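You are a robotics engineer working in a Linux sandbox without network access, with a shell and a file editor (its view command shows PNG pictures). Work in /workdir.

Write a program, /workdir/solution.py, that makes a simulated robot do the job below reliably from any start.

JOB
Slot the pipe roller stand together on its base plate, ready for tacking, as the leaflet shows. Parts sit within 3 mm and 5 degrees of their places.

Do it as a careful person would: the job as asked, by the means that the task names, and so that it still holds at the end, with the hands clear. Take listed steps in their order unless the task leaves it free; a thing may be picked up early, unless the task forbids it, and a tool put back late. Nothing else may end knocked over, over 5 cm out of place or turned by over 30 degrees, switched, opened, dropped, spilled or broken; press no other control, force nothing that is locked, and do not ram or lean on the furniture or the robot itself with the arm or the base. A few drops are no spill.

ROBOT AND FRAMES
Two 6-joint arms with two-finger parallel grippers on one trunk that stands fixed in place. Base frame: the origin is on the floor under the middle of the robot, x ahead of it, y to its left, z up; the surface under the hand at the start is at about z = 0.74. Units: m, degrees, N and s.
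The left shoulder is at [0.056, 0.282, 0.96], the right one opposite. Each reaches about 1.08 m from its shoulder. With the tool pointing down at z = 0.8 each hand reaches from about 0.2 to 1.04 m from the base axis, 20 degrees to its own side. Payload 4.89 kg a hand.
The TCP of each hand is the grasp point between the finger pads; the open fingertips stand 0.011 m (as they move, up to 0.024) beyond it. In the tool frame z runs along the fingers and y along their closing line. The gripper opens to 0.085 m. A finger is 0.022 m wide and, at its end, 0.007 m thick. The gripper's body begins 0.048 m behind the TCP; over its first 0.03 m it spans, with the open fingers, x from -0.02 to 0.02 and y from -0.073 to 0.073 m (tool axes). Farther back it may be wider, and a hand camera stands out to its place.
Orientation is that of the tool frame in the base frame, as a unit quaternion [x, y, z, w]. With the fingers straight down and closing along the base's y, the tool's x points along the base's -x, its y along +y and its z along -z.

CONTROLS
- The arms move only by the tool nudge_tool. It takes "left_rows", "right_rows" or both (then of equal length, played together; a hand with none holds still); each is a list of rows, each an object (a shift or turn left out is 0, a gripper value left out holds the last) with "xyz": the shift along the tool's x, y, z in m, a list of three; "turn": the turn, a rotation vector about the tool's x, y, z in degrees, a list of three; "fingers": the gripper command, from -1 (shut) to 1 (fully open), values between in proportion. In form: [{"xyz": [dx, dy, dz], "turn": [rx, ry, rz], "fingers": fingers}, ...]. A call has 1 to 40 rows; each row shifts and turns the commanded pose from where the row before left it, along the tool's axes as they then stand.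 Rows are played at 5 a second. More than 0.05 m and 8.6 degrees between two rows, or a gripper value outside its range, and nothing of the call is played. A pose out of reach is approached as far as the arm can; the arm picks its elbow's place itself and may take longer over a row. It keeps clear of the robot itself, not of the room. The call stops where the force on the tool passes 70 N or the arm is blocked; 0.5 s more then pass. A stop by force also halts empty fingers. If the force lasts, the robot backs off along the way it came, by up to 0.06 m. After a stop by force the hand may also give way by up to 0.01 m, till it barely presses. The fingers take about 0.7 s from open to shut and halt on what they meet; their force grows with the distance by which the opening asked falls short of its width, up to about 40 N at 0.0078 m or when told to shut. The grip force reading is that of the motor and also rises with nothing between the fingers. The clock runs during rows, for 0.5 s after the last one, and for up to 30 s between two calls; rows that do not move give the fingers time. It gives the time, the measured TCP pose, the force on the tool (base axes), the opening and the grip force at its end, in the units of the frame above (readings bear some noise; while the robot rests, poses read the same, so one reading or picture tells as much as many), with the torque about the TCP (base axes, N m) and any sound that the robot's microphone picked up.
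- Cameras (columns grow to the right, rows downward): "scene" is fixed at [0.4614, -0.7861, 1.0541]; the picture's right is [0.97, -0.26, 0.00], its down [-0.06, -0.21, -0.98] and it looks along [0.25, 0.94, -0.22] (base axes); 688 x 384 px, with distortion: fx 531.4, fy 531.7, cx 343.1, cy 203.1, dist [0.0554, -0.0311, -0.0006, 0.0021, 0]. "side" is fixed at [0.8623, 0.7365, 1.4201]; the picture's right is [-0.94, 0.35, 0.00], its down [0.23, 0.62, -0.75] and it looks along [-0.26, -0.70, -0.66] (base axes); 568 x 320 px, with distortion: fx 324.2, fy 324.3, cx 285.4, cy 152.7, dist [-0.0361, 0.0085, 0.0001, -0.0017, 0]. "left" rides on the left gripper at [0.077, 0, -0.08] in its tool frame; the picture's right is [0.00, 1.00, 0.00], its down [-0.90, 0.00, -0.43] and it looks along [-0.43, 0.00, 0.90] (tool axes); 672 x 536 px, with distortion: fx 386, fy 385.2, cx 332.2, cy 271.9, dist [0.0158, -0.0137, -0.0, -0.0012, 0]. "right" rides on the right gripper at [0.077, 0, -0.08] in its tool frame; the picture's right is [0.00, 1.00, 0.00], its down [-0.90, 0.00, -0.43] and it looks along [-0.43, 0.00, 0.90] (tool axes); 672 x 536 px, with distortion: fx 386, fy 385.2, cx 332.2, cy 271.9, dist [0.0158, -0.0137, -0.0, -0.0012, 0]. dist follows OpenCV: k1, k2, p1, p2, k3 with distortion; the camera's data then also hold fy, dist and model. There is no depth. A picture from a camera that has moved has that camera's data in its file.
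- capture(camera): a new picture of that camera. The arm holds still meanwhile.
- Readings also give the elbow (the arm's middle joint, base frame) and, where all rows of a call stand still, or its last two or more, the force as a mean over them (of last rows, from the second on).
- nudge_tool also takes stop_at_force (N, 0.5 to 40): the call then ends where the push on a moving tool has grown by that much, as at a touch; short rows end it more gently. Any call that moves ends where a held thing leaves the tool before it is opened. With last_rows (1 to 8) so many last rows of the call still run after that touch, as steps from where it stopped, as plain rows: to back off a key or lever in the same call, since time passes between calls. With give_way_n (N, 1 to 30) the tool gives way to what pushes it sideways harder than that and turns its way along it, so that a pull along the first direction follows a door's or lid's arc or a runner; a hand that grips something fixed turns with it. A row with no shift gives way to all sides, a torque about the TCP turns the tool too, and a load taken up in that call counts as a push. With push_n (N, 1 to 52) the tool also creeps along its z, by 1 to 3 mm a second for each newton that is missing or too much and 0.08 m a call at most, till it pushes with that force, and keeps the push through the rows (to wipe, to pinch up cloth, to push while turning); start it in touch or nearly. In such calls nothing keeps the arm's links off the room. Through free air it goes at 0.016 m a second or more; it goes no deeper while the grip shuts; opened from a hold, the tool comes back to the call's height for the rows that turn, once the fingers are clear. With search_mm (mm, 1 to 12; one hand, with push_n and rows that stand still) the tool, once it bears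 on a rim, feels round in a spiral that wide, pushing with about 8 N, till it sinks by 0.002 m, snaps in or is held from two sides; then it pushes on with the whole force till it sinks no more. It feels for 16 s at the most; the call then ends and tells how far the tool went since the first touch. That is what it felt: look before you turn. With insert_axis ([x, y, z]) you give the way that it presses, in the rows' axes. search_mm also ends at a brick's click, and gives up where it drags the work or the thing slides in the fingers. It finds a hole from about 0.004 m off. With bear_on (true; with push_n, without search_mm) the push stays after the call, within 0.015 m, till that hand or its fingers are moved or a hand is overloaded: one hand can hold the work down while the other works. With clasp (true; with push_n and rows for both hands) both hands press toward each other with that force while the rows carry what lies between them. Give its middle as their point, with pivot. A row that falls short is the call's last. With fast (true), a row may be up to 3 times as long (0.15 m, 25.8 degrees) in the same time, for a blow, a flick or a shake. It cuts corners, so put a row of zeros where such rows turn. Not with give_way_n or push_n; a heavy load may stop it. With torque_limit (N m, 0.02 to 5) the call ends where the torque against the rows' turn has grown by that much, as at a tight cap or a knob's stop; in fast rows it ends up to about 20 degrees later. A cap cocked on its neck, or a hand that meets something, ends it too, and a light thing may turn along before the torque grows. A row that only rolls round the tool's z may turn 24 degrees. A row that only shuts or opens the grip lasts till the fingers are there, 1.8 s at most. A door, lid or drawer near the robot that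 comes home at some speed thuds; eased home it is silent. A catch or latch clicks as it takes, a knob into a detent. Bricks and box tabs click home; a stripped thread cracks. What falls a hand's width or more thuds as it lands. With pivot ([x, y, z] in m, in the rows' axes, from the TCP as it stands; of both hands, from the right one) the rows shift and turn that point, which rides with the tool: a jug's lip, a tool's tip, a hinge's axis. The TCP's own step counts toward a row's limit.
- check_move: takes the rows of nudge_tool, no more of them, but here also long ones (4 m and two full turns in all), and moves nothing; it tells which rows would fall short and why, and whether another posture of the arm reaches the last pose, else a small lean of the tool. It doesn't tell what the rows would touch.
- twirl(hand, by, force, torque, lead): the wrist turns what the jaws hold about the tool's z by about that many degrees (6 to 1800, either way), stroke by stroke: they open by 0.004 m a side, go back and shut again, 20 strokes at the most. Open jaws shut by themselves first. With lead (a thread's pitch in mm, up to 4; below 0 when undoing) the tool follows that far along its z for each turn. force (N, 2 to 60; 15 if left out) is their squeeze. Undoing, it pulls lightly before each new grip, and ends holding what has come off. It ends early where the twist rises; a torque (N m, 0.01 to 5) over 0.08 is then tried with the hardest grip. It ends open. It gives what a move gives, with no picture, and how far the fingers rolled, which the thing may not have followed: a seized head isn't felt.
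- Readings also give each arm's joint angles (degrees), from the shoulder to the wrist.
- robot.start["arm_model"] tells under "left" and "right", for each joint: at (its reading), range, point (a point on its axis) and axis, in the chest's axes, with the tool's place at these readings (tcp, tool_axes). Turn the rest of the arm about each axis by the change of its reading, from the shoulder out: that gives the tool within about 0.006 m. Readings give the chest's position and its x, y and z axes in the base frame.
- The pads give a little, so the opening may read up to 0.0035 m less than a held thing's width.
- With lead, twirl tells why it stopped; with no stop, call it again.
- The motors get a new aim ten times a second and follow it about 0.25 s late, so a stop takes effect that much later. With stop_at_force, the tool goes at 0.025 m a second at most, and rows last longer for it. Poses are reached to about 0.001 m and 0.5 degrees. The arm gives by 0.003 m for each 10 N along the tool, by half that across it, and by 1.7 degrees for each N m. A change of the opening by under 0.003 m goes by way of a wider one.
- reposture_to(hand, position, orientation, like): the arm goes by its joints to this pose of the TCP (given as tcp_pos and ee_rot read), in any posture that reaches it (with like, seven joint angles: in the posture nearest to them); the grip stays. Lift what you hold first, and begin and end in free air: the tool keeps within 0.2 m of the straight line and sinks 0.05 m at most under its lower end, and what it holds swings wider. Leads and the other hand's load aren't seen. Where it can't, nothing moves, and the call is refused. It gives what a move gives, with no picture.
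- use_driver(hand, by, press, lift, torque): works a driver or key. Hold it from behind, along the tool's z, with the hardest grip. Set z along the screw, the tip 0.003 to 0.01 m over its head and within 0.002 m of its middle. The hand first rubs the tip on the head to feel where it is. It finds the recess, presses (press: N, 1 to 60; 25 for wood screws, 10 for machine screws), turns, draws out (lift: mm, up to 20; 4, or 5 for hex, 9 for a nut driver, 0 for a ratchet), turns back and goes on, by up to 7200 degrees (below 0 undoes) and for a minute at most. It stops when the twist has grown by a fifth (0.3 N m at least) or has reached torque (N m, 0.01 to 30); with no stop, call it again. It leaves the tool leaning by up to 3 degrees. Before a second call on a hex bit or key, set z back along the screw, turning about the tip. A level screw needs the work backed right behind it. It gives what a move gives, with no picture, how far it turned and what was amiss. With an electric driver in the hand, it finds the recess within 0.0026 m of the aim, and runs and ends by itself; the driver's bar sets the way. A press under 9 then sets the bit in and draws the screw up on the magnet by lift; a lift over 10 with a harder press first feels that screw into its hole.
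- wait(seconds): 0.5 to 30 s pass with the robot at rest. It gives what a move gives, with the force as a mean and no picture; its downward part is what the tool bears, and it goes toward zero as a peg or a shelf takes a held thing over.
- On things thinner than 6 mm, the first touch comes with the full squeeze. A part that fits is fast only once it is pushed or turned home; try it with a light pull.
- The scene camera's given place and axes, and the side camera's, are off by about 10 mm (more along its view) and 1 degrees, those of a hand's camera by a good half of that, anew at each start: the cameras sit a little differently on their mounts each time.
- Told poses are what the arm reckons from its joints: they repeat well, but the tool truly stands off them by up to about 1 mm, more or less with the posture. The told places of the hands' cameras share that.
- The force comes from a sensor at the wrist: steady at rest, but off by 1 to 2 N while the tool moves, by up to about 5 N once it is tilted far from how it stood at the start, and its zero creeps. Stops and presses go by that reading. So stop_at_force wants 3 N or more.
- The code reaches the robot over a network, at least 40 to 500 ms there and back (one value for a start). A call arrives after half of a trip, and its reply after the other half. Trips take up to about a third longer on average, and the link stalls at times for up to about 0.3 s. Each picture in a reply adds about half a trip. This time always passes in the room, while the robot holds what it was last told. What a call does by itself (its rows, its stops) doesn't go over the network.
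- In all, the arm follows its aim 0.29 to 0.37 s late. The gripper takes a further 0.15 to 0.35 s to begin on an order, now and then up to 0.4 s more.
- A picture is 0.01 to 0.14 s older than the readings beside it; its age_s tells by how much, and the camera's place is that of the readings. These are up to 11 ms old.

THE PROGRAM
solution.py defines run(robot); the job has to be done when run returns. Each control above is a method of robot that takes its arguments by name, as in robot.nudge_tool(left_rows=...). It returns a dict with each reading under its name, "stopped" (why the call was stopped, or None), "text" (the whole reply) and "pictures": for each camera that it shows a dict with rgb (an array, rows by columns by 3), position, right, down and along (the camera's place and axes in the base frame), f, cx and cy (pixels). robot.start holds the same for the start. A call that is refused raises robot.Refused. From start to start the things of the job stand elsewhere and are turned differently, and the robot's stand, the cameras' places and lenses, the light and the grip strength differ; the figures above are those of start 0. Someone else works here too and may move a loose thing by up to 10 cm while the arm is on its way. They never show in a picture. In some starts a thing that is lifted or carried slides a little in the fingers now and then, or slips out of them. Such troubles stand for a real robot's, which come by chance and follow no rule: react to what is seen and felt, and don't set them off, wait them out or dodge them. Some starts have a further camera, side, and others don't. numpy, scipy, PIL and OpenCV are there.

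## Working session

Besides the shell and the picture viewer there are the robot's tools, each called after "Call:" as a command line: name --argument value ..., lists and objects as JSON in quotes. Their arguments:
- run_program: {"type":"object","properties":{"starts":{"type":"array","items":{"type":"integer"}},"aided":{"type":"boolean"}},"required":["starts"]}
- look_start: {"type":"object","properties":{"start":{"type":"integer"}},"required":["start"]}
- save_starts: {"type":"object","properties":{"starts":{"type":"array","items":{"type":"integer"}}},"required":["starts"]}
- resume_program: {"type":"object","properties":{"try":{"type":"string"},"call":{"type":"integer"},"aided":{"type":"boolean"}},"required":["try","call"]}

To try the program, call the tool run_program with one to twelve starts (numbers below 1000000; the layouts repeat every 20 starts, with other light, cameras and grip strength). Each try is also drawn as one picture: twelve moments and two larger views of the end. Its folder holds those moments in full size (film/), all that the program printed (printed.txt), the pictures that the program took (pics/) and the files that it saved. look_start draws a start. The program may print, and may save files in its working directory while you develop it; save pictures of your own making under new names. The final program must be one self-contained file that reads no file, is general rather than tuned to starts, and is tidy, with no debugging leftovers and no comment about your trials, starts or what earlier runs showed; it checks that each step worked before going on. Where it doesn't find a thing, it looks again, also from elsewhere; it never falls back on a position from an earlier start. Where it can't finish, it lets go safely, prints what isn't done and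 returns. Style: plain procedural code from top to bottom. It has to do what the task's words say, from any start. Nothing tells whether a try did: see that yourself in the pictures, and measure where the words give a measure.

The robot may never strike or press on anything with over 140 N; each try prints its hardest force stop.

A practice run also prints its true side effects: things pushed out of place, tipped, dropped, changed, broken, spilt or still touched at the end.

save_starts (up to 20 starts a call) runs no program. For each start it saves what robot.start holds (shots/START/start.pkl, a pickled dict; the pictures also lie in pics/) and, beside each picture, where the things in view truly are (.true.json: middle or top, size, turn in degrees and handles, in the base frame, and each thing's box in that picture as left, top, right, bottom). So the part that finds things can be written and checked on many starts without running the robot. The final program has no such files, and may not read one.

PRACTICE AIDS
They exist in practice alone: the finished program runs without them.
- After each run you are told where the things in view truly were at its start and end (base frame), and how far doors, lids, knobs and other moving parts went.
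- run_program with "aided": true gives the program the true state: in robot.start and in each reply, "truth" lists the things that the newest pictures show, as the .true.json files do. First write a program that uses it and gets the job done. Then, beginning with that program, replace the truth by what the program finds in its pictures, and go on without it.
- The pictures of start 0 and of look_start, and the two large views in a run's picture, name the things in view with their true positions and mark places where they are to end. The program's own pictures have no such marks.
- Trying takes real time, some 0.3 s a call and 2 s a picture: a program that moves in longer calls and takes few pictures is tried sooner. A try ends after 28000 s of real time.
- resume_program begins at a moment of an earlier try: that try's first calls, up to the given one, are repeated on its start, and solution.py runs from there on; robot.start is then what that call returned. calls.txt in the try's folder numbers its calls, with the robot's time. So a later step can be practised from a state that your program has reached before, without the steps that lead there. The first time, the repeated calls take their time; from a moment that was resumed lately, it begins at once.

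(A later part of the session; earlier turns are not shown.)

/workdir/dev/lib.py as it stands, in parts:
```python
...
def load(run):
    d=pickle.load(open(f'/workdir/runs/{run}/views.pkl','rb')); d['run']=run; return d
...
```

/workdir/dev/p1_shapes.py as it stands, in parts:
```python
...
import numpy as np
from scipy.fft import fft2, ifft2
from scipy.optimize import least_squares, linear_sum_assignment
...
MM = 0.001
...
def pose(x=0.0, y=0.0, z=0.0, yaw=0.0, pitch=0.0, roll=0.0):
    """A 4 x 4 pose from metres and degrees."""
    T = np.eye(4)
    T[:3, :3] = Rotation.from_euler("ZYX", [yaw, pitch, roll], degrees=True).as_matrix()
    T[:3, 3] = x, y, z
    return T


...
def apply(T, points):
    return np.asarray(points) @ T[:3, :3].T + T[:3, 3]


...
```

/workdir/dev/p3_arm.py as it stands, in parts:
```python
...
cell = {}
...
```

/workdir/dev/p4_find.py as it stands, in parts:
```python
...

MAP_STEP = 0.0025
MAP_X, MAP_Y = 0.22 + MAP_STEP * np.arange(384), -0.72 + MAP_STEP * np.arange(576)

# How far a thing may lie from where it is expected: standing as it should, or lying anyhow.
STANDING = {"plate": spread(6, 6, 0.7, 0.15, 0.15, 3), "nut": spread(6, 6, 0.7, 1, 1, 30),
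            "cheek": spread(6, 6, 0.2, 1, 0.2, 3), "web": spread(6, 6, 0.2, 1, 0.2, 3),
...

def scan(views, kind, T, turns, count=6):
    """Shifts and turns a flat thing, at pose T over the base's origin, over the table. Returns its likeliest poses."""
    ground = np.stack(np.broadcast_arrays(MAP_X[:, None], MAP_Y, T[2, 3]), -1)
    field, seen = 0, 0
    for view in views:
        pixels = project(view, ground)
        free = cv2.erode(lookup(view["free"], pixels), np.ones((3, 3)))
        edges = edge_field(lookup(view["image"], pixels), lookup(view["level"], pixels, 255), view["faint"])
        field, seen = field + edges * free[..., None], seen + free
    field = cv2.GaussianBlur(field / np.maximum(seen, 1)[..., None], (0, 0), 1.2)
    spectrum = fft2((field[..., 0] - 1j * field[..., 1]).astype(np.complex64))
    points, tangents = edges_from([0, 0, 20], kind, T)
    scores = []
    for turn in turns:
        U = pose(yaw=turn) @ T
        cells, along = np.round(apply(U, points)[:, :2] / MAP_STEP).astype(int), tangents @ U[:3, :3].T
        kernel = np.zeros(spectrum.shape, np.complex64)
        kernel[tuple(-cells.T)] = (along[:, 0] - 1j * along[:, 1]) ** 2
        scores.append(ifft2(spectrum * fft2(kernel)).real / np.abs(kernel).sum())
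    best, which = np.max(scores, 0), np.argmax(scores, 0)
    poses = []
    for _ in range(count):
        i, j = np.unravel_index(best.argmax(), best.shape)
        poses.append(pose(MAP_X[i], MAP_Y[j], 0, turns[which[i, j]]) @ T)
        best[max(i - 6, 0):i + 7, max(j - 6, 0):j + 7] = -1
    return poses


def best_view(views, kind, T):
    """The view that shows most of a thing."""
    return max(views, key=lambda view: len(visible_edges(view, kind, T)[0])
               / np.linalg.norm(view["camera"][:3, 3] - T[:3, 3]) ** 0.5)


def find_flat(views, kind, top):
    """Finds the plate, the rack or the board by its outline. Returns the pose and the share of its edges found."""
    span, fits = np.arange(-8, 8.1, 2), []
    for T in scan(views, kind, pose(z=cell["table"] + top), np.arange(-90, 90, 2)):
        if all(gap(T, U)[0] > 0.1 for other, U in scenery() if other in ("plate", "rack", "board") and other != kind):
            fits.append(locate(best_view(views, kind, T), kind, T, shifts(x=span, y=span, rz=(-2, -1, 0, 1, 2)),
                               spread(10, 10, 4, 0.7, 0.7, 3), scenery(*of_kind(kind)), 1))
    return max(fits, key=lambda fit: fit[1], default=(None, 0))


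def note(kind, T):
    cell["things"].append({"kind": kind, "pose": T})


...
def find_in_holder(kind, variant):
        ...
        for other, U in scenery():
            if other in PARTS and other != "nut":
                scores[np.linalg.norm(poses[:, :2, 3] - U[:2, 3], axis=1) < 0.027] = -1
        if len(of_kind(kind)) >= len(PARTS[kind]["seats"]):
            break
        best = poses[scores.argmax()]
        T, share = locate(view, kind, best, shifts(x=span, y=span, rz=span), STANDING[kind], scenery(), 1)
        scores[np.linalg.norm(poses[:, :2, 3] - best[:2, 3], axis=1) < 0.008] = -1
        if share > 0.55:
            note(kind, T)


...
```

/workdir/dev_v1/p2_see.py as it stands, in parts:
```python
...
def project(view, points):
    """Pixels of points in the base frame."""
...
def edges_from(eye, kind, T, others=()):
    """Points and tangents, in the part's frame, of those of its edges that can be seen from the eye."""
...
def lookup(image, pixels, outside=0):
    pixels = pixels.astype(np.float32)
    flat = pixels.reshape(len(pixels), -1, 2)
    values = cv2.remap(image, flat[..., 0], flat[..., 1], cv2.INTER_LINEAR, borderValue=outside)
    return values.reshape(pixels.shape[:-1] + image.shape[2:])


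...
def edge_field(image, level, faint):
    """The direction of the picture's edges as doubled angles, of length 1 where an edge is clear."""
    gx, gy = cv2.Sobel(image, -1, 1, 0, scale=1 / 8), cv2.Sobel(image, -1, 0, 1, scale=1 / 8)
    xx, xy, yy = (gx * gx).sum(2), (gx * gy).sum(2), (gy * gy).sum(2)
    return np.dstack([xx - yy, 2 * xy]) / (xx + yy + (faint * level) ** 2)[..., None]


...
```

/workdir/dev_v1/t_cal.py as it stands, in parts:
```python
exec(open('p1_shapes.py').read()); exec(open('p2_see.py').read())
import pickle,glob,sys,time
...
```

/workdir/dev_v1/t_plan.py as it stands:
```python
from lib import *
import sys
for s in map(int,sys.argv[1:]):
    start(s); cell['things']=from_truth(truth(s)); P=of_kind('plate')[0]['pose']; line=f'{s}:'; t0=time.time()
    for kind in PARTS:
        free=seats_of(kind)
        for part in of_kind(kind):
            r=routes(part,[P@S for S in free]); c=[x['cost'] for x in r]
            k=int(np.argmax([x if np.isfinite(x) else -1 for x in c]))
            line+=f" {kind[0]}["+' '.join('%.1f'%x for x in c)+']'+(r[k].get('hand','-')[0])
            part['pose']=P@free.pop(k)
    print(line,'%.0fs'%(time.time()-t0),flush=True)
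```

```bash
cd /workdir/dev; cat hook_log.py lib.py t_plan.py
```

```text
# ================= development hooks
import pickle as _pk, time as _tm, traceback as _tb
np.set_printoptions(precision=2, suppress=True, linewidth=220)
_L = {'f': None, 'views': [], 'truth': None, 'n': 0}
def _log(*a):
    if _L['f'] is None: _L['f'] = open('log.txt', 'w')
    print('%6.1f' % cell.get('reading', {}).get('t', 0), *a, file=_L['f'], flush=True)
def _v(T): return to_vector(T) / spread(1, 1, 1, 1, 1, 1)
class _Proxy:
    def __init__(s, r): s.r = r; s.start = r.start; s.Refused = r.Refused
    def __getattr__(s, n):
        f = getattr(s.r, n)
        def g(**k):
            r = f(**k); _L['n'] += 1
            if 'truth' in r and r['truth'] and n == 'capture': _L['truth'] = r['truth']
            if n == 'nudge_tool':
                h = 'left' if 'left_rows' in k else 'right'
                o = {a: b for a, b in k.items() if 'rows' not in a and a != 'insert_axis'}
                if o or r['stopped'] or 'fingers' in k[h + '_rows'][0]:
                    _log('  #%d' % _L['n'], h, o, 'p', np.array(r[h + '_tcp_pos']) * 1000, 'F', r[h + '_force'], 'w', r[h + '_gripper_width'], (r['stopped'] or '').replace('the force on the tool changed by as much as was asked','TOUCH').split(';')[0][:110])
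                    if 'search_mm' in k or 'push_n' in k: _log('     ', [l for l in r['text'].split('\n') if not l.startswith(('left','right','chest','t:'))])
            elif n != 'capture': _log('  #%d' % _L['n'], n, k, r.get('stopped'))
            return r
        return g
def _wrap(name, show):
    f = globals()[name]
    def g(*a, **k):
        t = _tm.process_time(); r = f(*a, **k); s = show(r, *a, **k)
        if s is not None: _log(name, s, '[%.1fs]' % (_tm.process_time() - t))
        return r
    globals()[name] = g
def _look(r, hand):
    _L['views'].append({'hand': hand, 'tool': r['tool'], 'opening': r['opening'], 'mount': cell['mount'][hand], 'calibrated': cell['calibrated'][hand], 'lens': r['lens'],
                        'things': [dict(t) for t in cell['things']], 'truth': _L['truth'], 'call': _L['n'], 'fits': []})
    r['index'] = len(_L['views']) - 1
    cv2.imwrite('v%03d.png' % r['index'], _L['rgb'][..., ::-1])
    _L['views'][-1]['t'] = cell['reading']['t']
_mv = make_view
def make_view(hand, picture, T, opening):
    _L['rgb'] = picture['rgb']; return _mv(hand, picture, T, opening)
def _locate(r, view, kind, T, *a, **k):
    if 'index' in view: _L['views'][view['index']]['fits'].append((kind, T, r[0], r[1]))
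    return 'v%s %s d=%s share %.2f' % (view.get('index'), kind, _v(inv(T) @ r[0]), r[1])
_wrap('look', _look); _wrap('locate', _locate)
_wrap('calibrate', lambda r, h: '%s %s mount %s plate %s' % (h, r, _v(inv(_L['m0'][h]) @ cell['mount'][h]), _v(plate_pose())))
def _route(r, *a):
    p, q = r
    if p is None: return 'none'
    return '%s at %s lean %.0f -> %s lean %.0f %s cost %.1f tool lean %.0f/%.0f' % (p['kind'], p['pose'][:3, 3] * 1000, lean_of(p['pose']), q['place'][:2, 3] * 1000, lean_of(q['place']), q['hand'], q['cost'],
        180 - lean_of(p['pose'] @ q['turn'] @ q['grip']), 180 - lean_of(q['place'] @ q['grip']))
_wrap('next_transfer', _route); _wrap('next_detour', _route)
for _n in ('pick', 'place', 'advance', 'inspect_nut'): _wrap(_n, lambda r, *a: '==> %s' % bool(r))
_wrap('set_down', lambda r, *a: 'done')
def _tr(T, kind):
    c = [t for t in (_L['truth'] or []) if kind in t['name'] and np.linalg.norm(np.array(t['centre'][:2]) - T[:2, 3]) < 0.02]
    return [(t['centre'], t['yaw'], t['tilt']) for t in c]
_wrap('fit_nut', lambda r, v, s: 'v%d %s yaw %.0f lean %.0f share %.2f truth %s' % (v[0]['index'], (r[0] @ NUT_MIDDLE)[:3, 3] * 1000, yaw_of(r[0]), lean_of(r[0]), r[1], _tr(r[0], 'nut')))
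_rv, _rf = review, refine
def refine(*a, **k):
    r = _rf(*a, **k); _L.setdefault('shares', []).append(round(r[1], 2)); return r
def review(hand, part):
    before = part['pose']; r = _rv(hand, part)
    _log('review ==>', r, 'seated' if 'seat' in part else 'NOT SEATED', part['kind'], _v(inv(before) @ part['pose']), _L['shares'][-3:], _tr(before, part['kind']))
    return r
_wrap('find_flat', lambda r, v, k, t: '%s %s %.2f' % (k, None if r[0] is None else _v(r[0]), r[1]))
_wrap('find_leaflet', lambda r, v: '%s %.2f' % (_v(of_kind('leaflet')[0]['pose']), r))
_wrap('find_nuts', lambda r, v: '%s' % [(t['pose'][:3, 3] * 1000).round().tolist() for t in of_kind('nut')])
_wrap('find_in_holder', lambda r, k, v: '%s %s' % (k, [_v(t['pose'])[[0, 1, 2, 5]].round(1).tolist() for t in of_kind(k)]))
_begin = begin
def begin(robot):
    _begin(robot); _L['m0'] = dict(cell['mount'])
_run = run
def run(robot):
    t = _tm.time()
    try: _run(_Proxy(robot))
    except Exception:
        _log(_tb.format_exc()); print(_tb.format_exc()[-600:])
    finally:
        _pk.dump({'views': _L['views'], 'things': cell.get('things'), 'mount': cell.get('mount')}, open('views.pkl', 'wb'))
        print('t=%.0f real=%.0f views=%d' % (cell['reading']['t'], _tm.time() - t, len(_L['views'])))
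import glob,pickle,json,time,types,os
for _f in sorted(glob.glob(os.path.dirname(os.path.abspath(__file__))+'/p[0-9]_*.py')): exec(compile(open(_f).read(),_f,'exec'))
np.set_printoptions(precision=2, suppress=True, linewidth=200)
def start(s):
    r=types.SimpleNamespace(start=pickle.load(open(f'/workdir/shots/{s}/start.pkl','rb'))); begin(r); return r
def truth(s):
    seen={}
    for f in glob.glob(f'/workdir/shots/{s}/pics/*.true.json'):
        for t in json.load(open(f))['things']: seen[(t['name'],tuple(t['centre']))]=t
    return [seen[k] for k in sorted(seen)]
def draw(v,things,others=(),sc=1,im=None,gain=1):
    if im is None: im=cv2.resize(np.clip(v['image'][...,::-1]*gain,0,255).astype(np.uint8),None,fx=sc,fy=sc,interpolation=cv2.INTER_CUBIC)
    for i,(kind,T) in enumerate(things):
        P,_=visible_edges(v,kind,T,list(others)+things[:i]+things[i+1:])
        for u in (project(v,apply(T,P))+.5)*sc-.5: cv2.circle(im,tuple(np.round(u*16).astype(int)),6,(0,255,0),-1,cv2.LINE_AA,4)
    for c in cv2.findContours(cv2.resize(v['free'],None,fx=sc,fy=sc).round().astype(np.uint8),cv2.RETR_LIST,1)[0]: cv2.polylines(im,[c],True,(255,0,255),1)
    return im
def sheet(ims,cols,f='/tmp/a.png'):
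    h=max(i.shape[0] for i in ims); w=max(i.shape[1] for i in ims)
    ims=[np.pad(i,((0,h-i.shape[0]),(0,w-i.shape[1]),(0,0))) for i in ims]
    while len(ims)%cols: ims.append(np.zeros_like(ims[0]))
    cv2.imwrite(f,np.vstack([np.hstack(ims[i:i+cols]) for i in range(0,len(ims),cols)]))
CAL0={'left':[3.85,1.82,-3.54,0.15,-0.5,-0.54],'right':[0.69,2.31,5.27,0.79,-0.22,-0.03]}
def old(f,h):
    a=np.radians(25.5); M=np.eye(4); M[:3,:3]=np.array([[0,1,0],[-np.cos(a),0,-np.sin(a)],[-np.sin(a),0,np.cos(a)]]).T; M[:3,3]=0.077,0,-0.08
    d=pickle.load(open('/workdir/runs/'+f+'.pkl','rb')); cell['reading']=d['r']
    cell['mount'][h]=M@from_vector(np.array(CAL0[h])*spread(1,1,1,1,1,1)); cell['calibrated'][h]=True
    return make_view(h,d['pic'],tool(h),opening_of(h))
KIND={'coppered weld nut':'nut','cross web':'web','loop handle':'handle','notched side cheek':'cheek','orange roller':'roller','slotted base plate':'plate'}
def from_truth(ts):
    out=[]
    for t in ts:
        x,y,z=t['centre']; k=KIND.get(t['name'])
        if k=='plate': T=pose(x,y,z+.004,t['yaw'])
        elif k=='nut': T=pose(x,y,z-.0035,t['yaw']+90)
        elif k=='web': T=pose(x,y,z-.0185,t['yaw'])
        elif k=='cheek': T=pose(x,y,z-.0305,t['yaw'])
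        elif k=='handle': T=pose(x,y,z-.0265,t['yaw']+90)
        elif k=='roller': T=pose(x,y,z,t['yaw']+90)
        elif 'leaflet' in t['name']: k='leaflet'; T=pose(x,y,.74,t['yaw'])@pose(y=-.0965)
        else: continue
        out.append({'kind':k,'pose':T})
    w=[t['pose'][:3,3] for t in out if t['kind'] in('web','cheek')]
    if len(w)==5: out.append({'kind':'rack','pose':pose(*np.mean(w,0)[:2],.75,90)})
    w=[t['pose'][:3,3] for t in out if t['kind']=='roller']
    if len(w)==2: out.append({'kind':'board','pose':pose(*(np.mean(w,0)[:2]-[.06,0]),.752)})
    return out
def load(run):
    d=pickle.load(open(f'/workdir/runs/{run}/views.pkl','rb')); d['run']=run; return d
def view_of(d,i,final=False):
    m=d['views'][i]; h=m['hand']; l=m['lens']
    cell.setdefault('mount',{}); cell.setdefault('calibrated',{})
    cell['mount'][h]=d['mount'][h] if final else m['mount']; cell['calibrated'][h]=final or m['calibrated']; cell['things']=[dict(t) for t in m['things']]
    rgb=cv2.imread(f"/workdir/runs/{d['run']}/v{i:03d}.png")[...,::-1]
    return make_view(h,{'rgb':rgb,'f':l[0],'fy':l[1],'cx':l[2],'cy':l[3],'dist':l[4:]},m['tool'],m['opening'])
V=lambda T:to_vector(T)/spread(1,1,1,1,1,1)
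from lib import *
import sys
for s in map(int,sys.argv[1:]):
    start(s); cell['things']=from_truth(truth(s)); line=f'{s}:'; t0=time.time()
    for kind in PARTS:
        for _ in range(len(of_kind(kind))+2):
            if not loose_parts(kind): break
            part,r=next_transfer(kind)
            if part is None and kind=='nut':
                t1=time.time(); part,r=next_detour()
                if part is None: line+=' NODETOUR'; break
                T=part['pose']@r['turn']@r['grip']; U=plate_pose()@r['place']@r['grip']
                line+=f" D[{r['cost']:.1f}{r['hand'][0]} {180-lean_of(T):.0f}->{180-lean_of(U):.0f} nut{lean_of(r['place']):.0f} {time.time()-t1:.0f}s]"; part['pose']=plate_pose()@pose(z=.004); continue
            if part is None: line+=' NONE'; break
            line+=f" {kind[0]}{r['cost']:.1f}{r['hand'][0]}"
            part['seat']=r['place']; part['pose']=plate_pose()@r['place']
    print(line,'%.0fs'%(time.time()-t0),flush=True)
```

```bash
cd /workdir; ls runs | tail -30; ls runs/011_start114 | head -20; ls runs/011_start114/film; grep -v "locate\|find_flat" runs/011_start114/log.txt | cut -c1-220 | tail -75
```

```text
009_start1
009_start13
009_start19
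009_start2
009_start3
009_start9
010_start104
010_start105
010_start106
010_start107
010_start108
010_start110
010_start111
010_start112
010_start114
010_start115
010_start116
010_start117
011_start105
011_start106
011_start107
011_start108
011_start114
011_start121
011_start123
011_start125
011_start130
011_start134
011_start137
011_start139
calls.txt
film
film.png
log.txt
pics
printed.txt
solution.py
v000.png
v001.png
v002.png
v003.png
v004.png
v005.png
v006.png
v007.png
v008.png
v009.png
v010.png
v011.png
v012.png
00_0s.png
01_41s.png
02_104s.png
03_164s.png
04_256s.png
05_356s.png
06_557s.png
07_769s.png
08_958s.png
09_1131s.png
10_1401s.png
11_1633s.png
 961.6   #397 left {} p [692.9 310.9 973.4] F [-0.1, -1.9, 0.3] w 0.022 
 971.7   #402 left {'stop_at_force': 7} p [625.8 299.6 796.8] F [-0.1, -2.1, 1.0] w 0.022 
 974.7   #403 left {} p [625.8 299.6 796.8] F [0.0, -1.9, 1.0] w 0.0 
 976.0   #404 left {} p [625.8 299.6 796.8] F [0.0, -2.0, 1.2] w 0.022 
 979.6 pick ==> False [0.2s]
 979.6 advance ==> False [0.4s]
1016.5 find_in_holder web [[751.4, 7.8, 747.9, -1.7], [753.8, 87.8, 747.9, -2.0], [707.0, 299.7, 756.5, -88.3]] [0.6s]
1016.5 next_transfer web at [707.01 299.7  756.53] lean 1 -> [-80.   0.] lean 0 left cost -0.1 tool lean 1/0 [0.2s]
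1016.5   #423 left {} p [644.3 297.1 964.5] F [1.2, -2.3, 0.8] w 0.022 
1025.2 pick ==> False [0.3s]
1025.2 advance ==> False [0.4s]
1064.0 find_in_holder web [[751.1, 7.2, 747.9, -1.7], [753.6, 87.2, 747.9, -2.1], [616.7, 287.7, 756.5, -89.8]] [0.6s]
1064.0 next_transfer web at [616.66 287.67 756.52] lean 1 -> [-80.   0.] lean 0 left cost -0.1 tool lean 1/0 [0.2s]
1064.0   #444 left {} p [674.3 271.8 969.3] F [0.6, -2.0, 1.7] w 0.022 
1075.8   #449 left {'stop_at_force': 7} p [624.1 287.  797.3] F [0.9, -1.9, 1.1] w 0.022 
1078.8   #450 left {} p [624.1 287.  797.3] F [0.7, -2.1, 1.1] w 0.0 
1080.3   #451 left {} p [624.1 287.  797.3] F [0.6, -2.3, 1.2] w 0.022 
1083.9 pick ==> False [0.3s]
1083.9 advance ==> False [0.5s]
1151.9 find_in_holder web [[751.3, 8.0, 747.9, -1.6], [753.6, 88.1, 747.9, -2.0], [624.9, 303.4, 756.5, -89.9]] [0.6s]
1151.9 next_transfer web at [624.93 303.44 756.53] lean 0 -> [-80.   0.] lean 0 left cost -0.1 tool lean 0/0 [0.2s]
1151.9   #484 left {} p [692.2 310.3 974.1] F [0.1, -1.9, 0.8] w 0.022 
1161.8   #489 left {'stop_at_force': 7} p [625.4 303.6 796.8] F [-0.1, -2.0, 1.0] w 0.022 
1164.5   #490 left {} p [625.3 303.6 796.8] F [0.3, -1.6, 1.1] w 0.0 
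1165.9   #491 left {} p [625.4 303.6 796.8] F [0.2, -2.0, 1.1] w 0.022 
1169.5 pick ==> False [0.3s]
1169.5 advance ==> False [0.5s]
1206.4 find_in_holder web [[751.8, 7.6, 747.9, -1.7], [754.1, 87.7, 747.9, -2.0], [706.6, 300.0, 756.5, -88.6]] [0.5s]
1206.4 next_transfer web at [706.58 300.03 756.54] lean 1 -> [-80.   0.] lean 0 left cost -0.1 tool lean 1/0 [0.2s]
1206.4   #510 left {} p [645.  297.8 963.5] F [0.8, -2.2, 1.8] w 0.022 
1215.0 pick ==> False [0.2s]
1215.0 advance ==> False [0.4s]
1253.4 find_in_holder web [[751.1, 7.7, 747.9, -1.7], [753.5, 87.7, 747.9, -2.1], [617.2, 287.9, 756.5, -89.9]] [0.6s]
1253.4 next_transfer web at [617.19 287.87 756.51] lean 1 -> [-80.   0.] lean 0 left cost -0.1 tool lean 1/0 [0.2s]
1253.4   #531 left {} p [673.9 271.9 969.7] F [0.4, -1.7, 1.5] w 0.022 
1265.1   #536 left {'stop_at_force': 7} p [624.6 288.1 797.5] F [0.1, -2.2, 1.2] w 0.022 
1268.1   #537 left {} p [624.5 288.1 797.5] F [0.5, -2.4, 1.0] w 0.0 
1269.4   #538 left {} p [624.4 288.  797.5] F [0.0, -2.3, 1.4] w 0.022 
1273.2 pick ==> False [0.2s]
1273.2 advance ==> False [0.4s]
1340.5 find_in_holder web [[751.2, 7.6, 747.9, -1.7], [753.5, 87.7, 747.9, -2.0], [625.0, 300.3, 756.5, -89.8]] [0.5s]
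1340.5 next_transfer web at [624.97 300.26 756.53] lean 0 -> [-80.   0.] lean 0 left cost -0.1 tool lean 0/0 [0.2s]
1340.5   #571 left {} p [692.1 310.  972.9] F [0.5, -1.4, 1.7] w 0.022 
1350.2   #576 left {'stop_at_force': 7} p [626.2 300.2 796.7] F [0.1, -1.9, 2.0] w 0.022 
1353.0   #577 left {} p [626.2 300.2 796.7] F [0.0, -1.7, 1.7] w 0.0 
1354.6   #578 left {} p [626.2 300.2 796.7] F [0.4, -2.1, 1.8] w 0.022 
1358.5 pick ==> False [0.2s]
1358.5 advance ==> False [0.4s]
1394.5 find_in_holder web [[751.1, 7.3, 747.9, -1.7], [753.5, 87.4, 747.9, -2.0], [706.7, 299.6, 756.5, -88.4]] [0.4s]
1394.5 next_transfer web at [706.67 299.58 756.54] lean 1 -> [-80.   0.] lean 0 left cost -0.1 tool lean 1/0 [0.1s]
1394.5   #597 left {} p [643.5 297.5 964.1] F [1.6, -2.2, 2.1] w 0.022 
1403.0 pick ==> False [0.2s]
1403.0 advance ==> False [0.3s]
1440.3 find_in_holder web [[751.5, 7.6, 747.9, -1.7], [753.8, 87.7, 747.9, -2.0], [617.5, 284.1, 756.5, -89.8]] [0.4s]
1440.3 next_transfer web at [617.52 284.13 756.51] lean 1 -> [-80.   0.] lean 0 left cost -0.1 tool lean 1/0 [0.1s]
1440.3   #618 left {} p [674.4 272.  969.2] F [0.1, -2.6, 1.4] w 0.022 
1451.7   #623 left {'stop_at_force': 7} p [618.7 283.8 797. ] F [0.1, -2.3, 1.6] w 0.022 
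1454.7   #624 left {} p [618.8 283.8 797. ] F [0.3, -1.4, 1.7] w 0.0 
1456.0   #625 left {} p [618.8 283.8 797. ] F [0.5, -1.4, 1.4] w 0.022 
1459.8 pick ==> False [0.2s]
1459.8 advance ==> False [0.3s]
1526.3 find_in_holder web [[751.3, 7.6, 747.9, -1.7], [753.7, 87.7, 747.9, -2.1], [625.2, 307.3, 756.5, -90.0]] [0.4s]
1526.3 next_transfer web at [625.22 307.34 756.53] lean 0 -> [-80.   0.] lean 0 left cost -0.1 tool lean 0/0 [0.1s]
1526.3   #658 left {} p [692.8 311.6 974.1] F [0.8, -1.9, 0.8] w 0.022 
1535.9   #663 left {'stop_at_force': 7} p [625.8 307.8 797.4] F [1.3, -2.5, 1.4] w 0.022 
1538.8   #664 left {} p [625.8 307.9 797.5] F [1.1, -1.9, 1.3] w 0.0 
1540.6   #665 left {} p [625.8 307.9 797.4] F [1.4, -2.1, 1.3] w 0.022 
1544.3 pick ==> False [0.2s]
1544.3 advance ==> False [0.3s]
1580.9 find_in_holder web [[751.0, 7.8, 747.9, -1.7], [753.5, 87.9, 747.9, -2.1], [706.8, 299.7, 756.5, -88.4]] [0.4s]
1580.9 next_transfer web at [706.77 299.74 756.53] lean 1 -> [-80.   0.] lean 0 left cost -0.1 tool lean 1/0 [0.1s]
1580.9   #684 left {} p [644.1 297.3 963.7] F [2.4, -2.2, 1.7] w 0.022 
1589.4 pick ==> False [0.2s]
1589.4 advance ==> False [0.3s]
1627.1 find_in_holder web [[750.9, 7.8, 747.9, -1.7], [753.3, 87.8, 747.9, -2.0], [617.1, 282.8, 756.5, -89.8]] [0.4s]
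```

View /workdir/start0/pics/000_side.png

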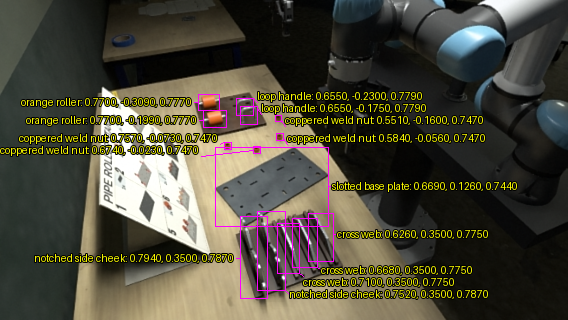

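```bash
cd /workdir; grep -v "locate\|find_flat" runs/011_start114/log.txt | cut -c1-200 | grep -n "web" | head -30; echo; grep -v "locate\|find_flat" runs/011_start114/log.txt | cut -c1-200 | awk '$1>560 && $1<900' | head -70; cat runs/011_start114/printed.txt | tail
```

```text
6: 120.8 find_in_holder web [[710.2, 300.1, 756.5, -89.9], [668.1, 299.9, 756.5, -89.9], [626.1, 299.9, 756.5, -89.8]] [0.4s]
100: 669.1 next_transfer web at [626.08 299.89 756.52] lean 0 -> [80.  0.] lean 0 left cost -0.2 tool lean 0/0 [0.7s]
113: 760.6 review ==> True seated web [ 0.31 -0.18 -0.09 -0.24  0.03 -0.31] [0.9, 0.9, 0.44] [([0.753, 0.088, 0.766], -2.0, 0)]
115: 760.6 next_transfer web at [710.25 300.06 756.54] lean 0 -> [0. 0.] lean 0 left cost -0.1 tool lean 0/0 [0.4s]
123: 817.1 review ==> True seated web [ 0.32 -0.29 -0.09 -0.27 -0.08  0.02] [0.93, 0.93, 0.46] [([0.751, 0.007, 0.766], -2.0, 0)]
125: 817.1 next_transfer web at [668.09 299.88 756.52] lean 0 -> [-80.   0.] lean 0 left cost -0.1 tool lean 0/0 [0.2s]
132: 874.0 find_in_holder web [[751.3, 7.5, 747.9, -1.7], [753.8, 87.5, 747.9, -2.0], [668.7, 300.6, 756.5, -90.0]] [0.4s]
133: 874.0 next_transfer web at [668.73 300.57 756.55] lean 0 -> [-80.   0.] lean 0 left cost -0.1 tool lean 0/0 [0.2s]
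140: 961.6 find_in_holder web [[750.8, 7.3, 747.9, -1.7], [753.2, 87.3, 747.9, -2.0], [625.2, 299.1, 756.5, -89.9]] [0.5s]
141: 961.6 next_transfer web at [625.18 299.15 756.53] lean 0 -> [-80.   0.] lean 0 left cost -0.1 tool lean 0/0 [0.2s]
148:1016.5 find_in_holder web [[751.4, 7.8, 747.9, -1.7], [753.8, 87.8, 747.9, -2.0], [707.0, 299.7, 756.5, -88.3]] [0.6s]
149:1016.5 next_transfer web at [707.01 299.7  756.53] lean 1 -> [-80.   0.] lean 0 left cost -0.1 tool lean 1/0 [0.2s]
153:1064.0 find_in_holder web [[751.1, 7.2, 747.9, -1.7], [753.6, 87.2, 747.9, -2.1], [616.7, 287.7, 756.5, -89.8]] [0.6s]
154:1064.0 next_transfer web at [616.66 287.67 756.52] lean 1 -> [-80.   0.] lean 0 left cost -0.1 tool lean 1/0 [0.2s]
161:1151.9 find_in_holder web [[751.3, 8.0, 747.9, -1.6], [753.6, 88.1, 747.9, -2.0], [624.9, 303.4, 756.5, -89.9]] [0.6s]
162:1151.9 next_transfer web at [624.93 303.44 756.53] lean 0 -> [-80.   0.] lean 0 left cost -0.1 tool lean 0/0 [0.2s]
169:1206.4 find_in_holder web [[751.8, 7.6, 747.9, -1.7], [754.1, 87.7, 747.9, -2.0], [706.6, 300.0, 756.5, -88.6]] [0.5s]
170:1206.4 next_transfer web at [706.58 300.03 756.54] lean 1 -> [-80.   0.] lean 0 left cost -0.1 tool lean 1/0 [0.2s]
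174:1253.4 find_in_holder web [[751.1, 7.7, 747.9, -1.7], [753.5, 87.7, 747.9, -2.1], [617.2, 287.9, 756.5, -89.9]] [0.6s]
175:1253.4 next_transfer web at [617.19 287.87 756.51] lean 1 -> [-80.   0.] lean 0 left cost -0.1 tool lean 1/0 [0.2s]
182:1340.5 find_in_holder web [[751.2, 7.6, 747.9, -1.7], [753.5, 87.7, 747.9, -2.0], [625.0, 300.3, 756.5, -89.8]] [0.5s]
183:1340.5 next_transfer web at [624.97 300.26 756.53] lean 0 -> [-80.   0.] lean 0 left cost -0.1 tool lean 0/0 [0.2s]
190:1394.5 find_in_holder web [[751.1, 7.3, 747.9, -1.7], [753.5, 87.4, 747.9, -2.0], [706.7, 299.6, 756.5, -88.4]] [0.4s]
191:1394.5 next_transfer web at [706.67 299.58 756.54] lean 1 -> [-80.   0.] lean 0 left cost -0.1 tool lean 1/0 [0.1s]
195:1440.3 find_in_holder web [[751.5, 7.6, 747.9, -1.7], [753.8, 87.7, 747.9, -2.0], [617.5, 284.1, 756.5, -89.8]] [0.4s]
196:1440.3 next_transfer web at [617.52 284.13 756.51] lean 1 -> [-80.   0.] lean 0 left cost -0.1 tool lean 1/0 [0.1s]
203:1526.3 find_in_holder web [[751.3, 7.6, 747.9, -1.7], [753.7, 87.7, 747.9, -2.1], [625.2, 307.3, 756.5, -90.0]] [0.4s]
204:1526.3 next_transfer web at [625.22 307.34 756.53] lean 0 -> [-80.   0.] lean 0 left cost -0.1 tool lean 0/0 [0.1s]
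211:1580.9 find_in_holder web [[751.0, 7.8, 747.9, -1.7], [753.5, 87.9, 747.9, -2.1], [706.8, 299.7, 756.5, -88.4]] [0.4s]
212:1580.9 next_transfer web at [706.77 299.74 756.53] lean 1 -> [-80.   0.] lean 0 left cost -0.1 tool lean 1/0 [0.1s]

 561.5   #236 left {'stop_at_force': 7} p [752.5 299.2 798.7] F [0.6, -0.9, 1.0] w 0.022 
 564.2   #237 left {} p [752.2 299.1 797.8] F [0.0, -0.9, 1.2] w 0.0048 
 568.8 pick ==> True [0.2s]
 584.0   #246 left {'stop_at_force': 8} p [723.6   8.9 802. ] F [1.1, -0.9, -1.6] w 0.0048 stopped in row 14 (left hand): TOUCH
 587.4   #247 left {'push_n': 15, 'search_mm': 2.5} p [720.8  10.1 801.9] F [1.6, -0.8, -0.7] w 0.0048 stopped in row 2 (left hand): it sank and bears again, or is held from two sides
 587.4       ['the left tool went since the first touch: [-0.0031, 0.0012, -0.0002]', 'stopped in row 2 (left hand): it sank and bears again, or is held from two sides; the commanded pose is now the m
 595.5   #248 left {} p [720.8  10.1 801.9] F [1.3, -0.9, 0.4] w 0.016 
 600.1 place ==> True [0.8s]
 613.2 review ==> True seated cheek [ 0.33  0.12 -0.07 -0.15  0.02 -0.01] [0.77, 0.77, 0.31] [([0.723, 0.008, 0.778], 88.0, 0)]
 613.2 advance ==> True [1.8s]
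 613.2 next_transfer cheek at [794.51 300.43 756.57] lean 0 -> [  0. -28.] lean 0 left cost -0.0 tool lean 0/0 [0.1s]
 613.2   #255 left {} p [682.5 -36.8 922.9] F [1.8, -1.8, 1.2] w 0.022 
 625.7   #260 left {'stop_at_force': 7} p [794.8 299.5 799.2] F [0.5, -1.0, 0.9] w 0.022 
 628.7   #261 left {} p [794.7 299.5 799.2] F [-0.1, -0.8, 0.7] w 0.0048 
 633.2 pick ==> True [0.2s]
 648.4   #270 left {'stop_at_force': 8} p [779.6   6.3 790.3] F [0.4, -1.1, -1.5] w 0.0048 stopped in row 12 (left hand): TOUCH
 651.8   #271 left {} p [779.6   6.3 790.4] F [0.9, -1.0, 0.8] w 0.016 
 655.7 place ==> True [0.8s]
 669.1 review ==> True seated cheek [ 0.1  -0.18  0.08 -0.28  0.01 -0.2 ] [0.76, 0.76, 0.32] [([0.779, 0.006, 0.778], 88.0, 0)]
 669.1 advance ==> True [1.8s]
 669.1 next_transfer web at [626.08 299.89 756.52] lean 0 -> [80.  0.] lean 0 left cost -0.2 tool lean 0/0 [0.7s]
 669.1   #278 left {} p [737.9 -39.  923.3] F [1.7, -1.3, 1.8] w 0.022 
 681.9   #283 left {'stop_at_force': 7} p [626.5 299.8 796.2] F [0.5, -1.3, 0.5] w 0.022 
 684.7   #284 left {} p [626.4 299.8 796.3] F [0.0, -0.9, 0.7] w 0.0048 
 689.2 pick ==> True [0.2s]
 702.0   #293 left {'stop_at_force': 8} p [756.4  86.8 803. ] F [-0.8, -1.2, -0.9] w 0.0048 stopped in row 31 (left hand): TOUCH
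 708.8   #294 left {'push_n': 15, 'search_mm': 2.5} p [753.3  86.8 795.8] F [8.4, 1.6, 5.6] w 0.0052 
 708.8       ['the left tool went since the first touch: [-0.0028, 0.0001, -0.0016]']
 735.6   #301 left {'stop_at_force': 8} p [754.1  87.6 818. ] F [0.7, -1.4, 0.8] w 0.0048 stopped in row 23 (left hand): TOUCH
 740.8   #302 left {'push_n': 15, 'search_mm': 3.0} p [754.1  87.4 795.8] F [0.0, -0.9, 1.9] w 0.0048 stopped in row 2 (left hand): it sank and bears again, or is held from two sides
 740.8       ['the left tool went since the first touch: [-0.0002, -0.0002, -0.022]', 'stopped in row 2 (left hand): it sank and bears again, or is held from two sides; the commanded pose is now the m
 745.4   #303 left {} p [754.2  87.4 795.8] F [0.7, -1.0, 0.9] w 0.016 
 749.4 place ==> True [1.5s]
 760.6 review ==> True seated web [ 0.31 -0.18 -0.09 -0.24  0.03 -0.31] [0.9, 0.9, 0.44] [([0.753, 0.088, 0.766], -2.0, 0)]
 760.6 advance ==> True [3.0s]
 760.6 next_transfer web at [710.25 300.06 756.54] lean 0 -> [0. 0.] lean 0 left cost -0.1 tool lean 0/0 [0.4s]
 760.6   #310 left {} p [712.7  43.4 922.7] F [2.1, -1.8, 1.4] w 0.022 
 773.4   #315 left {'stop_at_force': 7} p [710.5 299.1 797.4] F [0.6, -1.3, 0.9] w 0.022 
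 776.4   #316 left {} p [710.6 300.2 797.4] F [0.2, -1.5, 1.0] w 0.0048 
 781.0 pick ==> True [0.2s]
 793.7   #325 left {'stop_at_force': 8} p [750.7   7.5 788.4] F [1.2, -1.7, 0.0] w 0.0048 stopped in row 36 (left hand): TOUCH
 801.7   #326 left {} p [750.7   7.5 788.4] F [0.8, -1.7, 0.7] w 0.016 
 805.9 place ==> True [0.7s]
 817.1 review ==> True seated web [ 0.32 -0.29 -0.09 -0.27 -0.08  0.02] [0.93, 0.93, 0.46] [([0.751, 0.007, 0.766], -2.0, 0)]
 817.1 advance ==> True [1.9s]
 817.1 next_transfer web at [668.09 299.88 756.52] lean 0 -> [-80.   0.] lean 0 left cost -0.1 tool lean 0/0 [0.2s]
 817.1   #333 left {} p [709.8 -37.2 922.9] F [1.5, -1.9, 1.0] w 0.022 
 829.5   #338 left {'stop_at_force': 7} p [667.8 300.  796.9] F [0.6, -1.4, 1.0] w 0.022 
 832.5   #339 left {} p [667.8 300.  797. ] F [0.6, -1.6, 1.0] w 0.0048 
 834.0   #340 left {} p [667.  299.9 855.5] F [0.1, -1.8, 0.6] w 0.0 stopped in row 9 (left hand): the held thing left the tool
 836.4 pick ==> False [0.2s]
 836.4 advance ==> False [0.4s]
 874.0 find_in_holder web [[751.3, 7.5, 747.9, -1.7], [753.8, 87.5, 747.9, -2.0], [668.7, 300.6, 756.5, -90.0]] [0.4s]
 874.0 next_transfer web at [668.73 300.57 756.55] lean 0 -> [-80.   0.] lean 0 left cost -0.1 tool lean 0/0 [0.2s]
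 874.0   #358 left {} p [674.3 272.1 969.8] F [1.1, -2.1, 0.5] w 0.022 
 886.0   #363 left {'stop_at_force': 7} p [668.3 300.9 796.9] F [0.4, -1.2, 0.8] w 0.022 
 889.0   #364 left {} p [668.4 300.8 796.9] F [1.3, -1.3, 0.6] w 0.0048 
 890.6   #365 left {} p [668.4 300.4 867.8] F [0.3, -1.7, 0.1] w 0.0 stopped in row 11 (left hand): the held thing left the tool
 893.8 pick ==> False [0.2s]
 893.8 advance ==> False [0.4s]
Not done: 1 of the webs not seated
Not done: 2 of the rollers not seated
Not done: 2 of the handles not seated
t=1633 real=1779 views=214
```

```bash
cd /workdir; grep -v "locate\|find_flat" runs/011_start108/log.txt | cut -c1-200 | grep -n "handle" | head -12; python - <<'E'
import sys; sys.path.insert(0,'/workdir/dev')
from lib import *
for r in ('011_start108','011_start114'):
    d=load(r); print(r,len(d['views']))
    for t in d['views'][-1]['truth'] or []: print(t['name'],t['centre'],t['yaw'],t['tilt'],t.get('size'))
E
```

```text
8: 135.7 find_in_holder handle [[655.1, -129.3, 751.9, 0.1], [654.4, -74.5, 751.9, -0.1]] [0.5s]
141: 946.6 next_transfer handle at [654.45 -74.46 751.89] lean 0 -> [122.   0.] lean 0 left cost -0.2 tool lean 0/0 [1.1s]
149: 997.2 review ==> True seated handle [ 0.29  0.33  0.24  0.31  0.01 -0.51] [0.81, 0.81, 0.53] [([0.792, 0.182, 0.775], -179.0, 0)]
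151: 997.2 next_transfer handle at [ 655.06 -129.27  751.91] lean 0 -> [-122.    0.] lean 0 left cost -0.2 tool lean 0/0 [0.4s]
159:1050.8 find_in_holder handle [[792.1, 180.3, 748.2, -89.0]] [1.0s]
162:1085.3 find_in_holder handle [[792.1, 180.1, 748.2, -89.0]] [1.0s]
165:1121.1 find_in_holder handle [[792.0, 181.1, 748.2, -89.0]] [1.0s]
168:1158.3 find_in_holder handle [[791.1, 180.6, 748.2, -89.0]] [1.1s]
171:1193.1 find_in_holder handle [[792.4, 180.4, 748.2, -89.0]] [1.0s]
174:1228.9 find_in_holder handle [[791.5, 181.1, 748.2, -89.0]] [1.1s]
177:1265.7 find_in_holder handle [[791.6, 180.6, 748.2, -88.9]] [0.9s]
180:1300.2 find_in_holder handle [[792.0, 181.0, 748.2, -89.0]] [1.0s]
011_start108 193
slotted base plate [0.67, 0.179, 0.744] -178.0 0 [0.29, 0.16, 0.008]
cross web [0.59, 0.176, 0.766] 92.0 0 [0.136, 0.005, 0.051]
cross web [0.67, 0.179, 0.766] 92.0 0 [0.136, 0.005, 0.051]
cross web [0.75, 0.181, 0.766] 92.0 0 [0.136, 0.005, 0.051]
notched side cheek [0.669, 0.207, 0.779] 2.0 0 [0.19, 0.005, 0.075]
notched side cheek [0.671, 0.151, 0.779] -178.0 0 [0.19, 0.005, 0.075]
orange roller [0.718, 0.18, 0.803] -178.0 90 [0.05, 0.05, 0.076]
loop handle [0.792, 0.182, 0.775] -179.0 0 [0.015, 0.063, 0.069]
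orange roller [0.622, 0.178, 0.803] -178.0 90 [0.05, 0.05, 0.076]
loop handle [0.729, 0.082, 0.75] -80.0 98 [0.015, 0.063, 0.069]
coppered weld nut [0.546, 0.234, 0.751] -179.0 0 [0.019, 0.022, 0.015]
coppered weld nut [0.55, 0.116, 0.751] 1.0 0 [0.019, 0.022, 0.015]
coppered weld nut [0.793, 0.123, 0.751] -178.0 0 [0.019, 0.022, 0.015]
coppered weld nut [0.79, 0.241, 0.751] 1.0 0 [0.019, 0.022, 0.015]
011_start114 214
slotted base plate [0.75, 0.008, 0.744] -92.0 0 [0.29, 0.16, 0.008]
cross web [0.753, 0.088, 0.766] -2.0 0 [0.136, 0.005, 0.051]
cross web [0.708, 0.3, 0.768] -88.0 90 [0.136, 0.005, 0.051]
cross web [0.751, 0.007, 0.766] -2.0 0 [0.136, 0.005, 0.051]
notched side cheek [0.722, 0.008, 0.778] 88.0 0 [0.19, 0.005, 0.075]
notched side cheek [0.778, 0.006, 0.778] 88.0 0 [0.19, 0.005, 0.075]
orange roller [0.77, -0.249, 0.777] -90.0 90 [0.05, 0.05, 0.076]
loop handle [0.655, -0.225, 0.779] -90.0 0 [0.015, 0.063, 0.069]
orange roller [0.77, -0.359, 0.777] -90.0 90 [0.05, 0.05, 0.076]
loop handle [0.655, -0.28, 0.779] -90.0 0 [0.015, 0.063, 0.069]
coppered weld nut [0.814, 0.127, 0.751] -152.0 0 [0.019, 0.022, 0.015]
coppered weld nut [0.696, 0.132, 0.751] 28.0 0 [0.019, 0.022, 0.015]
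coppered weld nut [0.688, -0.113, 0.751] 27.0 0 [0.019, 0.022, 0.015]
coppered weld nut [0.806, -0.117, 0.751] 148.0 0 [0.019, 0.022, 0.015]
```

```bash
cd /workdir; rm -rf dev_v2; cp -r dev dev_v2; cd dev; python - <<'E'
import re
def sub(f, a, b, n=1):
    s=open(f).read(); assert s.count(a)>=1, (f,a); assert n==0 or s.count(a)==n, (f,a,s.count(a)); open(f,'w').write(s.replace(a,b))
def between(f, a, b, new):
    s=open(f).read(); i=s.index(a); j=s.index(b,i) if b else len(s); open(f,'w').write(s[:i]+new+s[j:])

sub('p1_shapes.py','from scipy.fft import fft2, ifft2','from scipy.fft import fftn, ifftn')

between('p4_find.py','MAP_STEP =','\n# How far a thing may lie','''GRID = np.array([2.5, 2.5, 4]) * MM
MAP_X, MAP_Y = 0.22 + GRID[0] * np.arange(384), -0.72 + GRID[1] * np.arange(576)
''')
between('p4_find.py','def scan(','def best_view','''def edge_map(views, xs, ys, zs):
    """The edges that the views show on the levels of a grid, as a spectrum, and the grid's corner."""
    levels = []
    for z in zs:
        ground = np.stack(np.broadcast_arrays(xs[:, None], ys, z), -1)
        field, seen = 0, 0
        for view in views:
            pixels = project(view, ground)
            free = cv2.erode(lookup(view["free"], pixels), np.ones((3, 3)))
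            edges = edge_field(lookup(view["image"], pixels), lookup(view["level"], pixels, 255), view["faint"])
            field, seen = field + edges * free[..., None], seen + free
        levels.append(cv2.GaussianBlur(field / np.maximum(seen, 1)[..., None], (0, 0), 1.2) @ [1, -1j])
    return fftn(np.dstack(levels).astype(np.complex64)), np.array([xs[0], ys[0], zs[0]])


def scan(edges, kind, rest, turns, count):
    """Shifts and turns a thing, from the pose it rests in, all over an edge map. Returns its likeliest poses."""
    spectrum, corner = edges
    points, tangents = edges_from([0, 0, 20], kind, rest)
    best, which = -1, 0
    for turn in turns:
        T = pose(yaw=turn) @ rest
        cells = -np.round(apply(T, points) / GRID).astype(int) % spectrum.shape
        kernel = np.zeros(spectrum.shape, np.complex64)
        kernel[tuple(cells.T)] = (tangents @ T[:2, :3].T @ [1, -1j]) ** 2
        scores = ifftn(spectrum * fftn(kernel)).real / np.abs(kernel).sum()
        best, which = np.maximum(scores, best), np.where(scores > best, turn, which)
    poses = []
    for _ in range(count):
        i, j, k = np.unravel_index(best.argmax(), best.shape)
        poses.append(pose(*(corner + GRID * [i, j, k]), which[i, j, k]) @ rest)
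        best[max(i - 6, 0):i + 7, max(j - 6, 0):j + 7] = -1
    return poses


''')
sub('p4_find.py','for T in scan(views, kind, pose(z=cell["table"] + top), np.arange(-90, 90, 2)):',
 'for T in scan(edge_map(views, MAP_X, MAP_Y, [cell["table"] + top]), kind, np.eye(4), range(-90, 90, 2), 6):')
sub('p4_find.py','        if share > 0.55:\n            note(kind, T)','        if share > (0.68 if name == "rack" else 0.55):\n            note(kind, T)')
E
cat > /tmp/t_f.py <<'E'
import sys; sys.path.insert(0,'/workdir/dev')
from lib import *
d=load('011_start108')
for i,m in enumerate(d['views']):
    if 1000<m['t']<1130: print(i,round(m['t']),m['hand'],m['tool'][:3,3],[f[0] for f in m['fits']][:3])
d=load('011_start114')
for i,m in enumerate(d['views']):
    if 890<m['t']<1070: print(i,round(m['t']),m['hand'],m['tool'][:3,3],[f[0] for f in m['fits']][:3])
E
python /tmp/t_f.py; grep "left the tool" /workdir/runs/011_start108/log.txt | cut -c1-150
```

```text
101 1005 left [ 0.66 -0.13  0.88] ['handle']
102 1024 left [0.48 0.1  1.07] ['plate', 'plate', 'plate']
103 1027 left [0.64 0.1  1.07] ['plate', 'board', 'board']
104 1030 left [0.78 0.1  1.07] []
105 1039 right [ 0.48 -0.18  1.07] []
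106 1042 right [ 0.64 -0.18  1.07] ['board']
107 1045 right [ 0.78 -0.18  1.07] ['plate', 'board']
108 1051 right [ 0.67 -0.19  0.96] ['board', 'handle', 'handle']
109 1059 left [0.48 0.36 1.07] ['plate', 'plate', 'plate']
110 1062 left [0.64 0.36 1.07] []
111 1065 left [0.78 0.36 1.07] []
112 1073 right [ 0.48 -0.44  1.07] ['board', 'board']
113 1076 right [ 0.64 -0.44  1.07] ['board']
114 1079 right [ 0.78 -0.44  1.07] ['plate', 'board']
115 1085 right [ 0.69 -0.14  0.96] ['board', 'handle', 'handle']
116 1095 left [0.48 0.22 1.12] ['plate', 'plate']
117 1098 left [0.64 0.22 1.12] ['plate', 'plate']
118 1101 left [0.78 0.22 1.12] []
119 1109 right [ 0.48 -0.3   1.12] ['board']
120 1113 right [ 0.64 -0.3   1.12] ['board', 'board']
121 1116 right [ 0.78 -0.3   1.12] ['plate', 'board']
122 1121 right [ 0.64 -0.16  0.95] ['board', 'handle', 'handle']
95 901 left [0.48 0.36 1.07] []
96 904 left [0.64 0.36 1.07] ['rack', 'rack', 'rack']
97 907 left [0.78 0.36 1.07] ['plate']
98 914 right [ 0.48 -0.44  1.07] []
99 917 right [ 0.64 -0.44  1.07] []
100 920 right [ 0.78 -0.44  1.07] []
101 929 left [0.48 0.1  1.07] []
102 932 left [0.64 0.1  1.07] ['plate', 'plate', 'plate']
103 936 left [0.78 0.1  1.07] []
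104 944 right [ 0.48 -0.18  1.07] []
105 948 right [ 0.64 -0.18  1.07] []
106 951 right [ 0.78 -0.18  1.07] []
107 962 left [0.69 0.31 0.97] ['rack', 'web']
108 969 left [0.62 0.3  0.87] ['web']
109 986 left [0.48 0.22 1.12] []
110 989 left [0.64 0.22 1.12] ['plate', 'plate', 'plate']
111 992 left [0.78 0.22 1.12] []
112 1000 right [ 0.48 -0.3   1.12] []
113 1003 right [ 0.64 -0.3   1.12] ['plate', 'plate']
114 1006 right [ 0.78 -0.3   1.12] ['plate']
115 1016 left [0.64 0.3  0.96] ['rack', 'web']
116 1025 left [0.71 0.3  0.87] ['web']
117 1032 left [0.48 0.1  1.07] ['rack', 'rack', 'rack']
118 1035 left [0.64 0.1  1.07] ['plate', 'plate', 'plate']
119 1038 left [0.78 0.1  1.07] []
120 1047 right [ 0.48 -0.18  1.07] []
121 1050 right [ 0.64 -0.18  1.07] []
122 1053 right [ 0.78 -0.18  1.07] []
123 1064 left [0.67 0.27 0.97] ['rack', 'web', 'web']
 407.5   #169 right {} p [542.7 233.9 909.5] F [-0.4, 0.6, 0.7] w 0.0 stopped in row 19 (right hand): the held thing left the tool
1017.5   #413 left {} p [601.1  28.4 909. ] F [0.2, 0.4, -0.3] w 0.0 stopped in row 10 (left hand): the held thing left the tool
```

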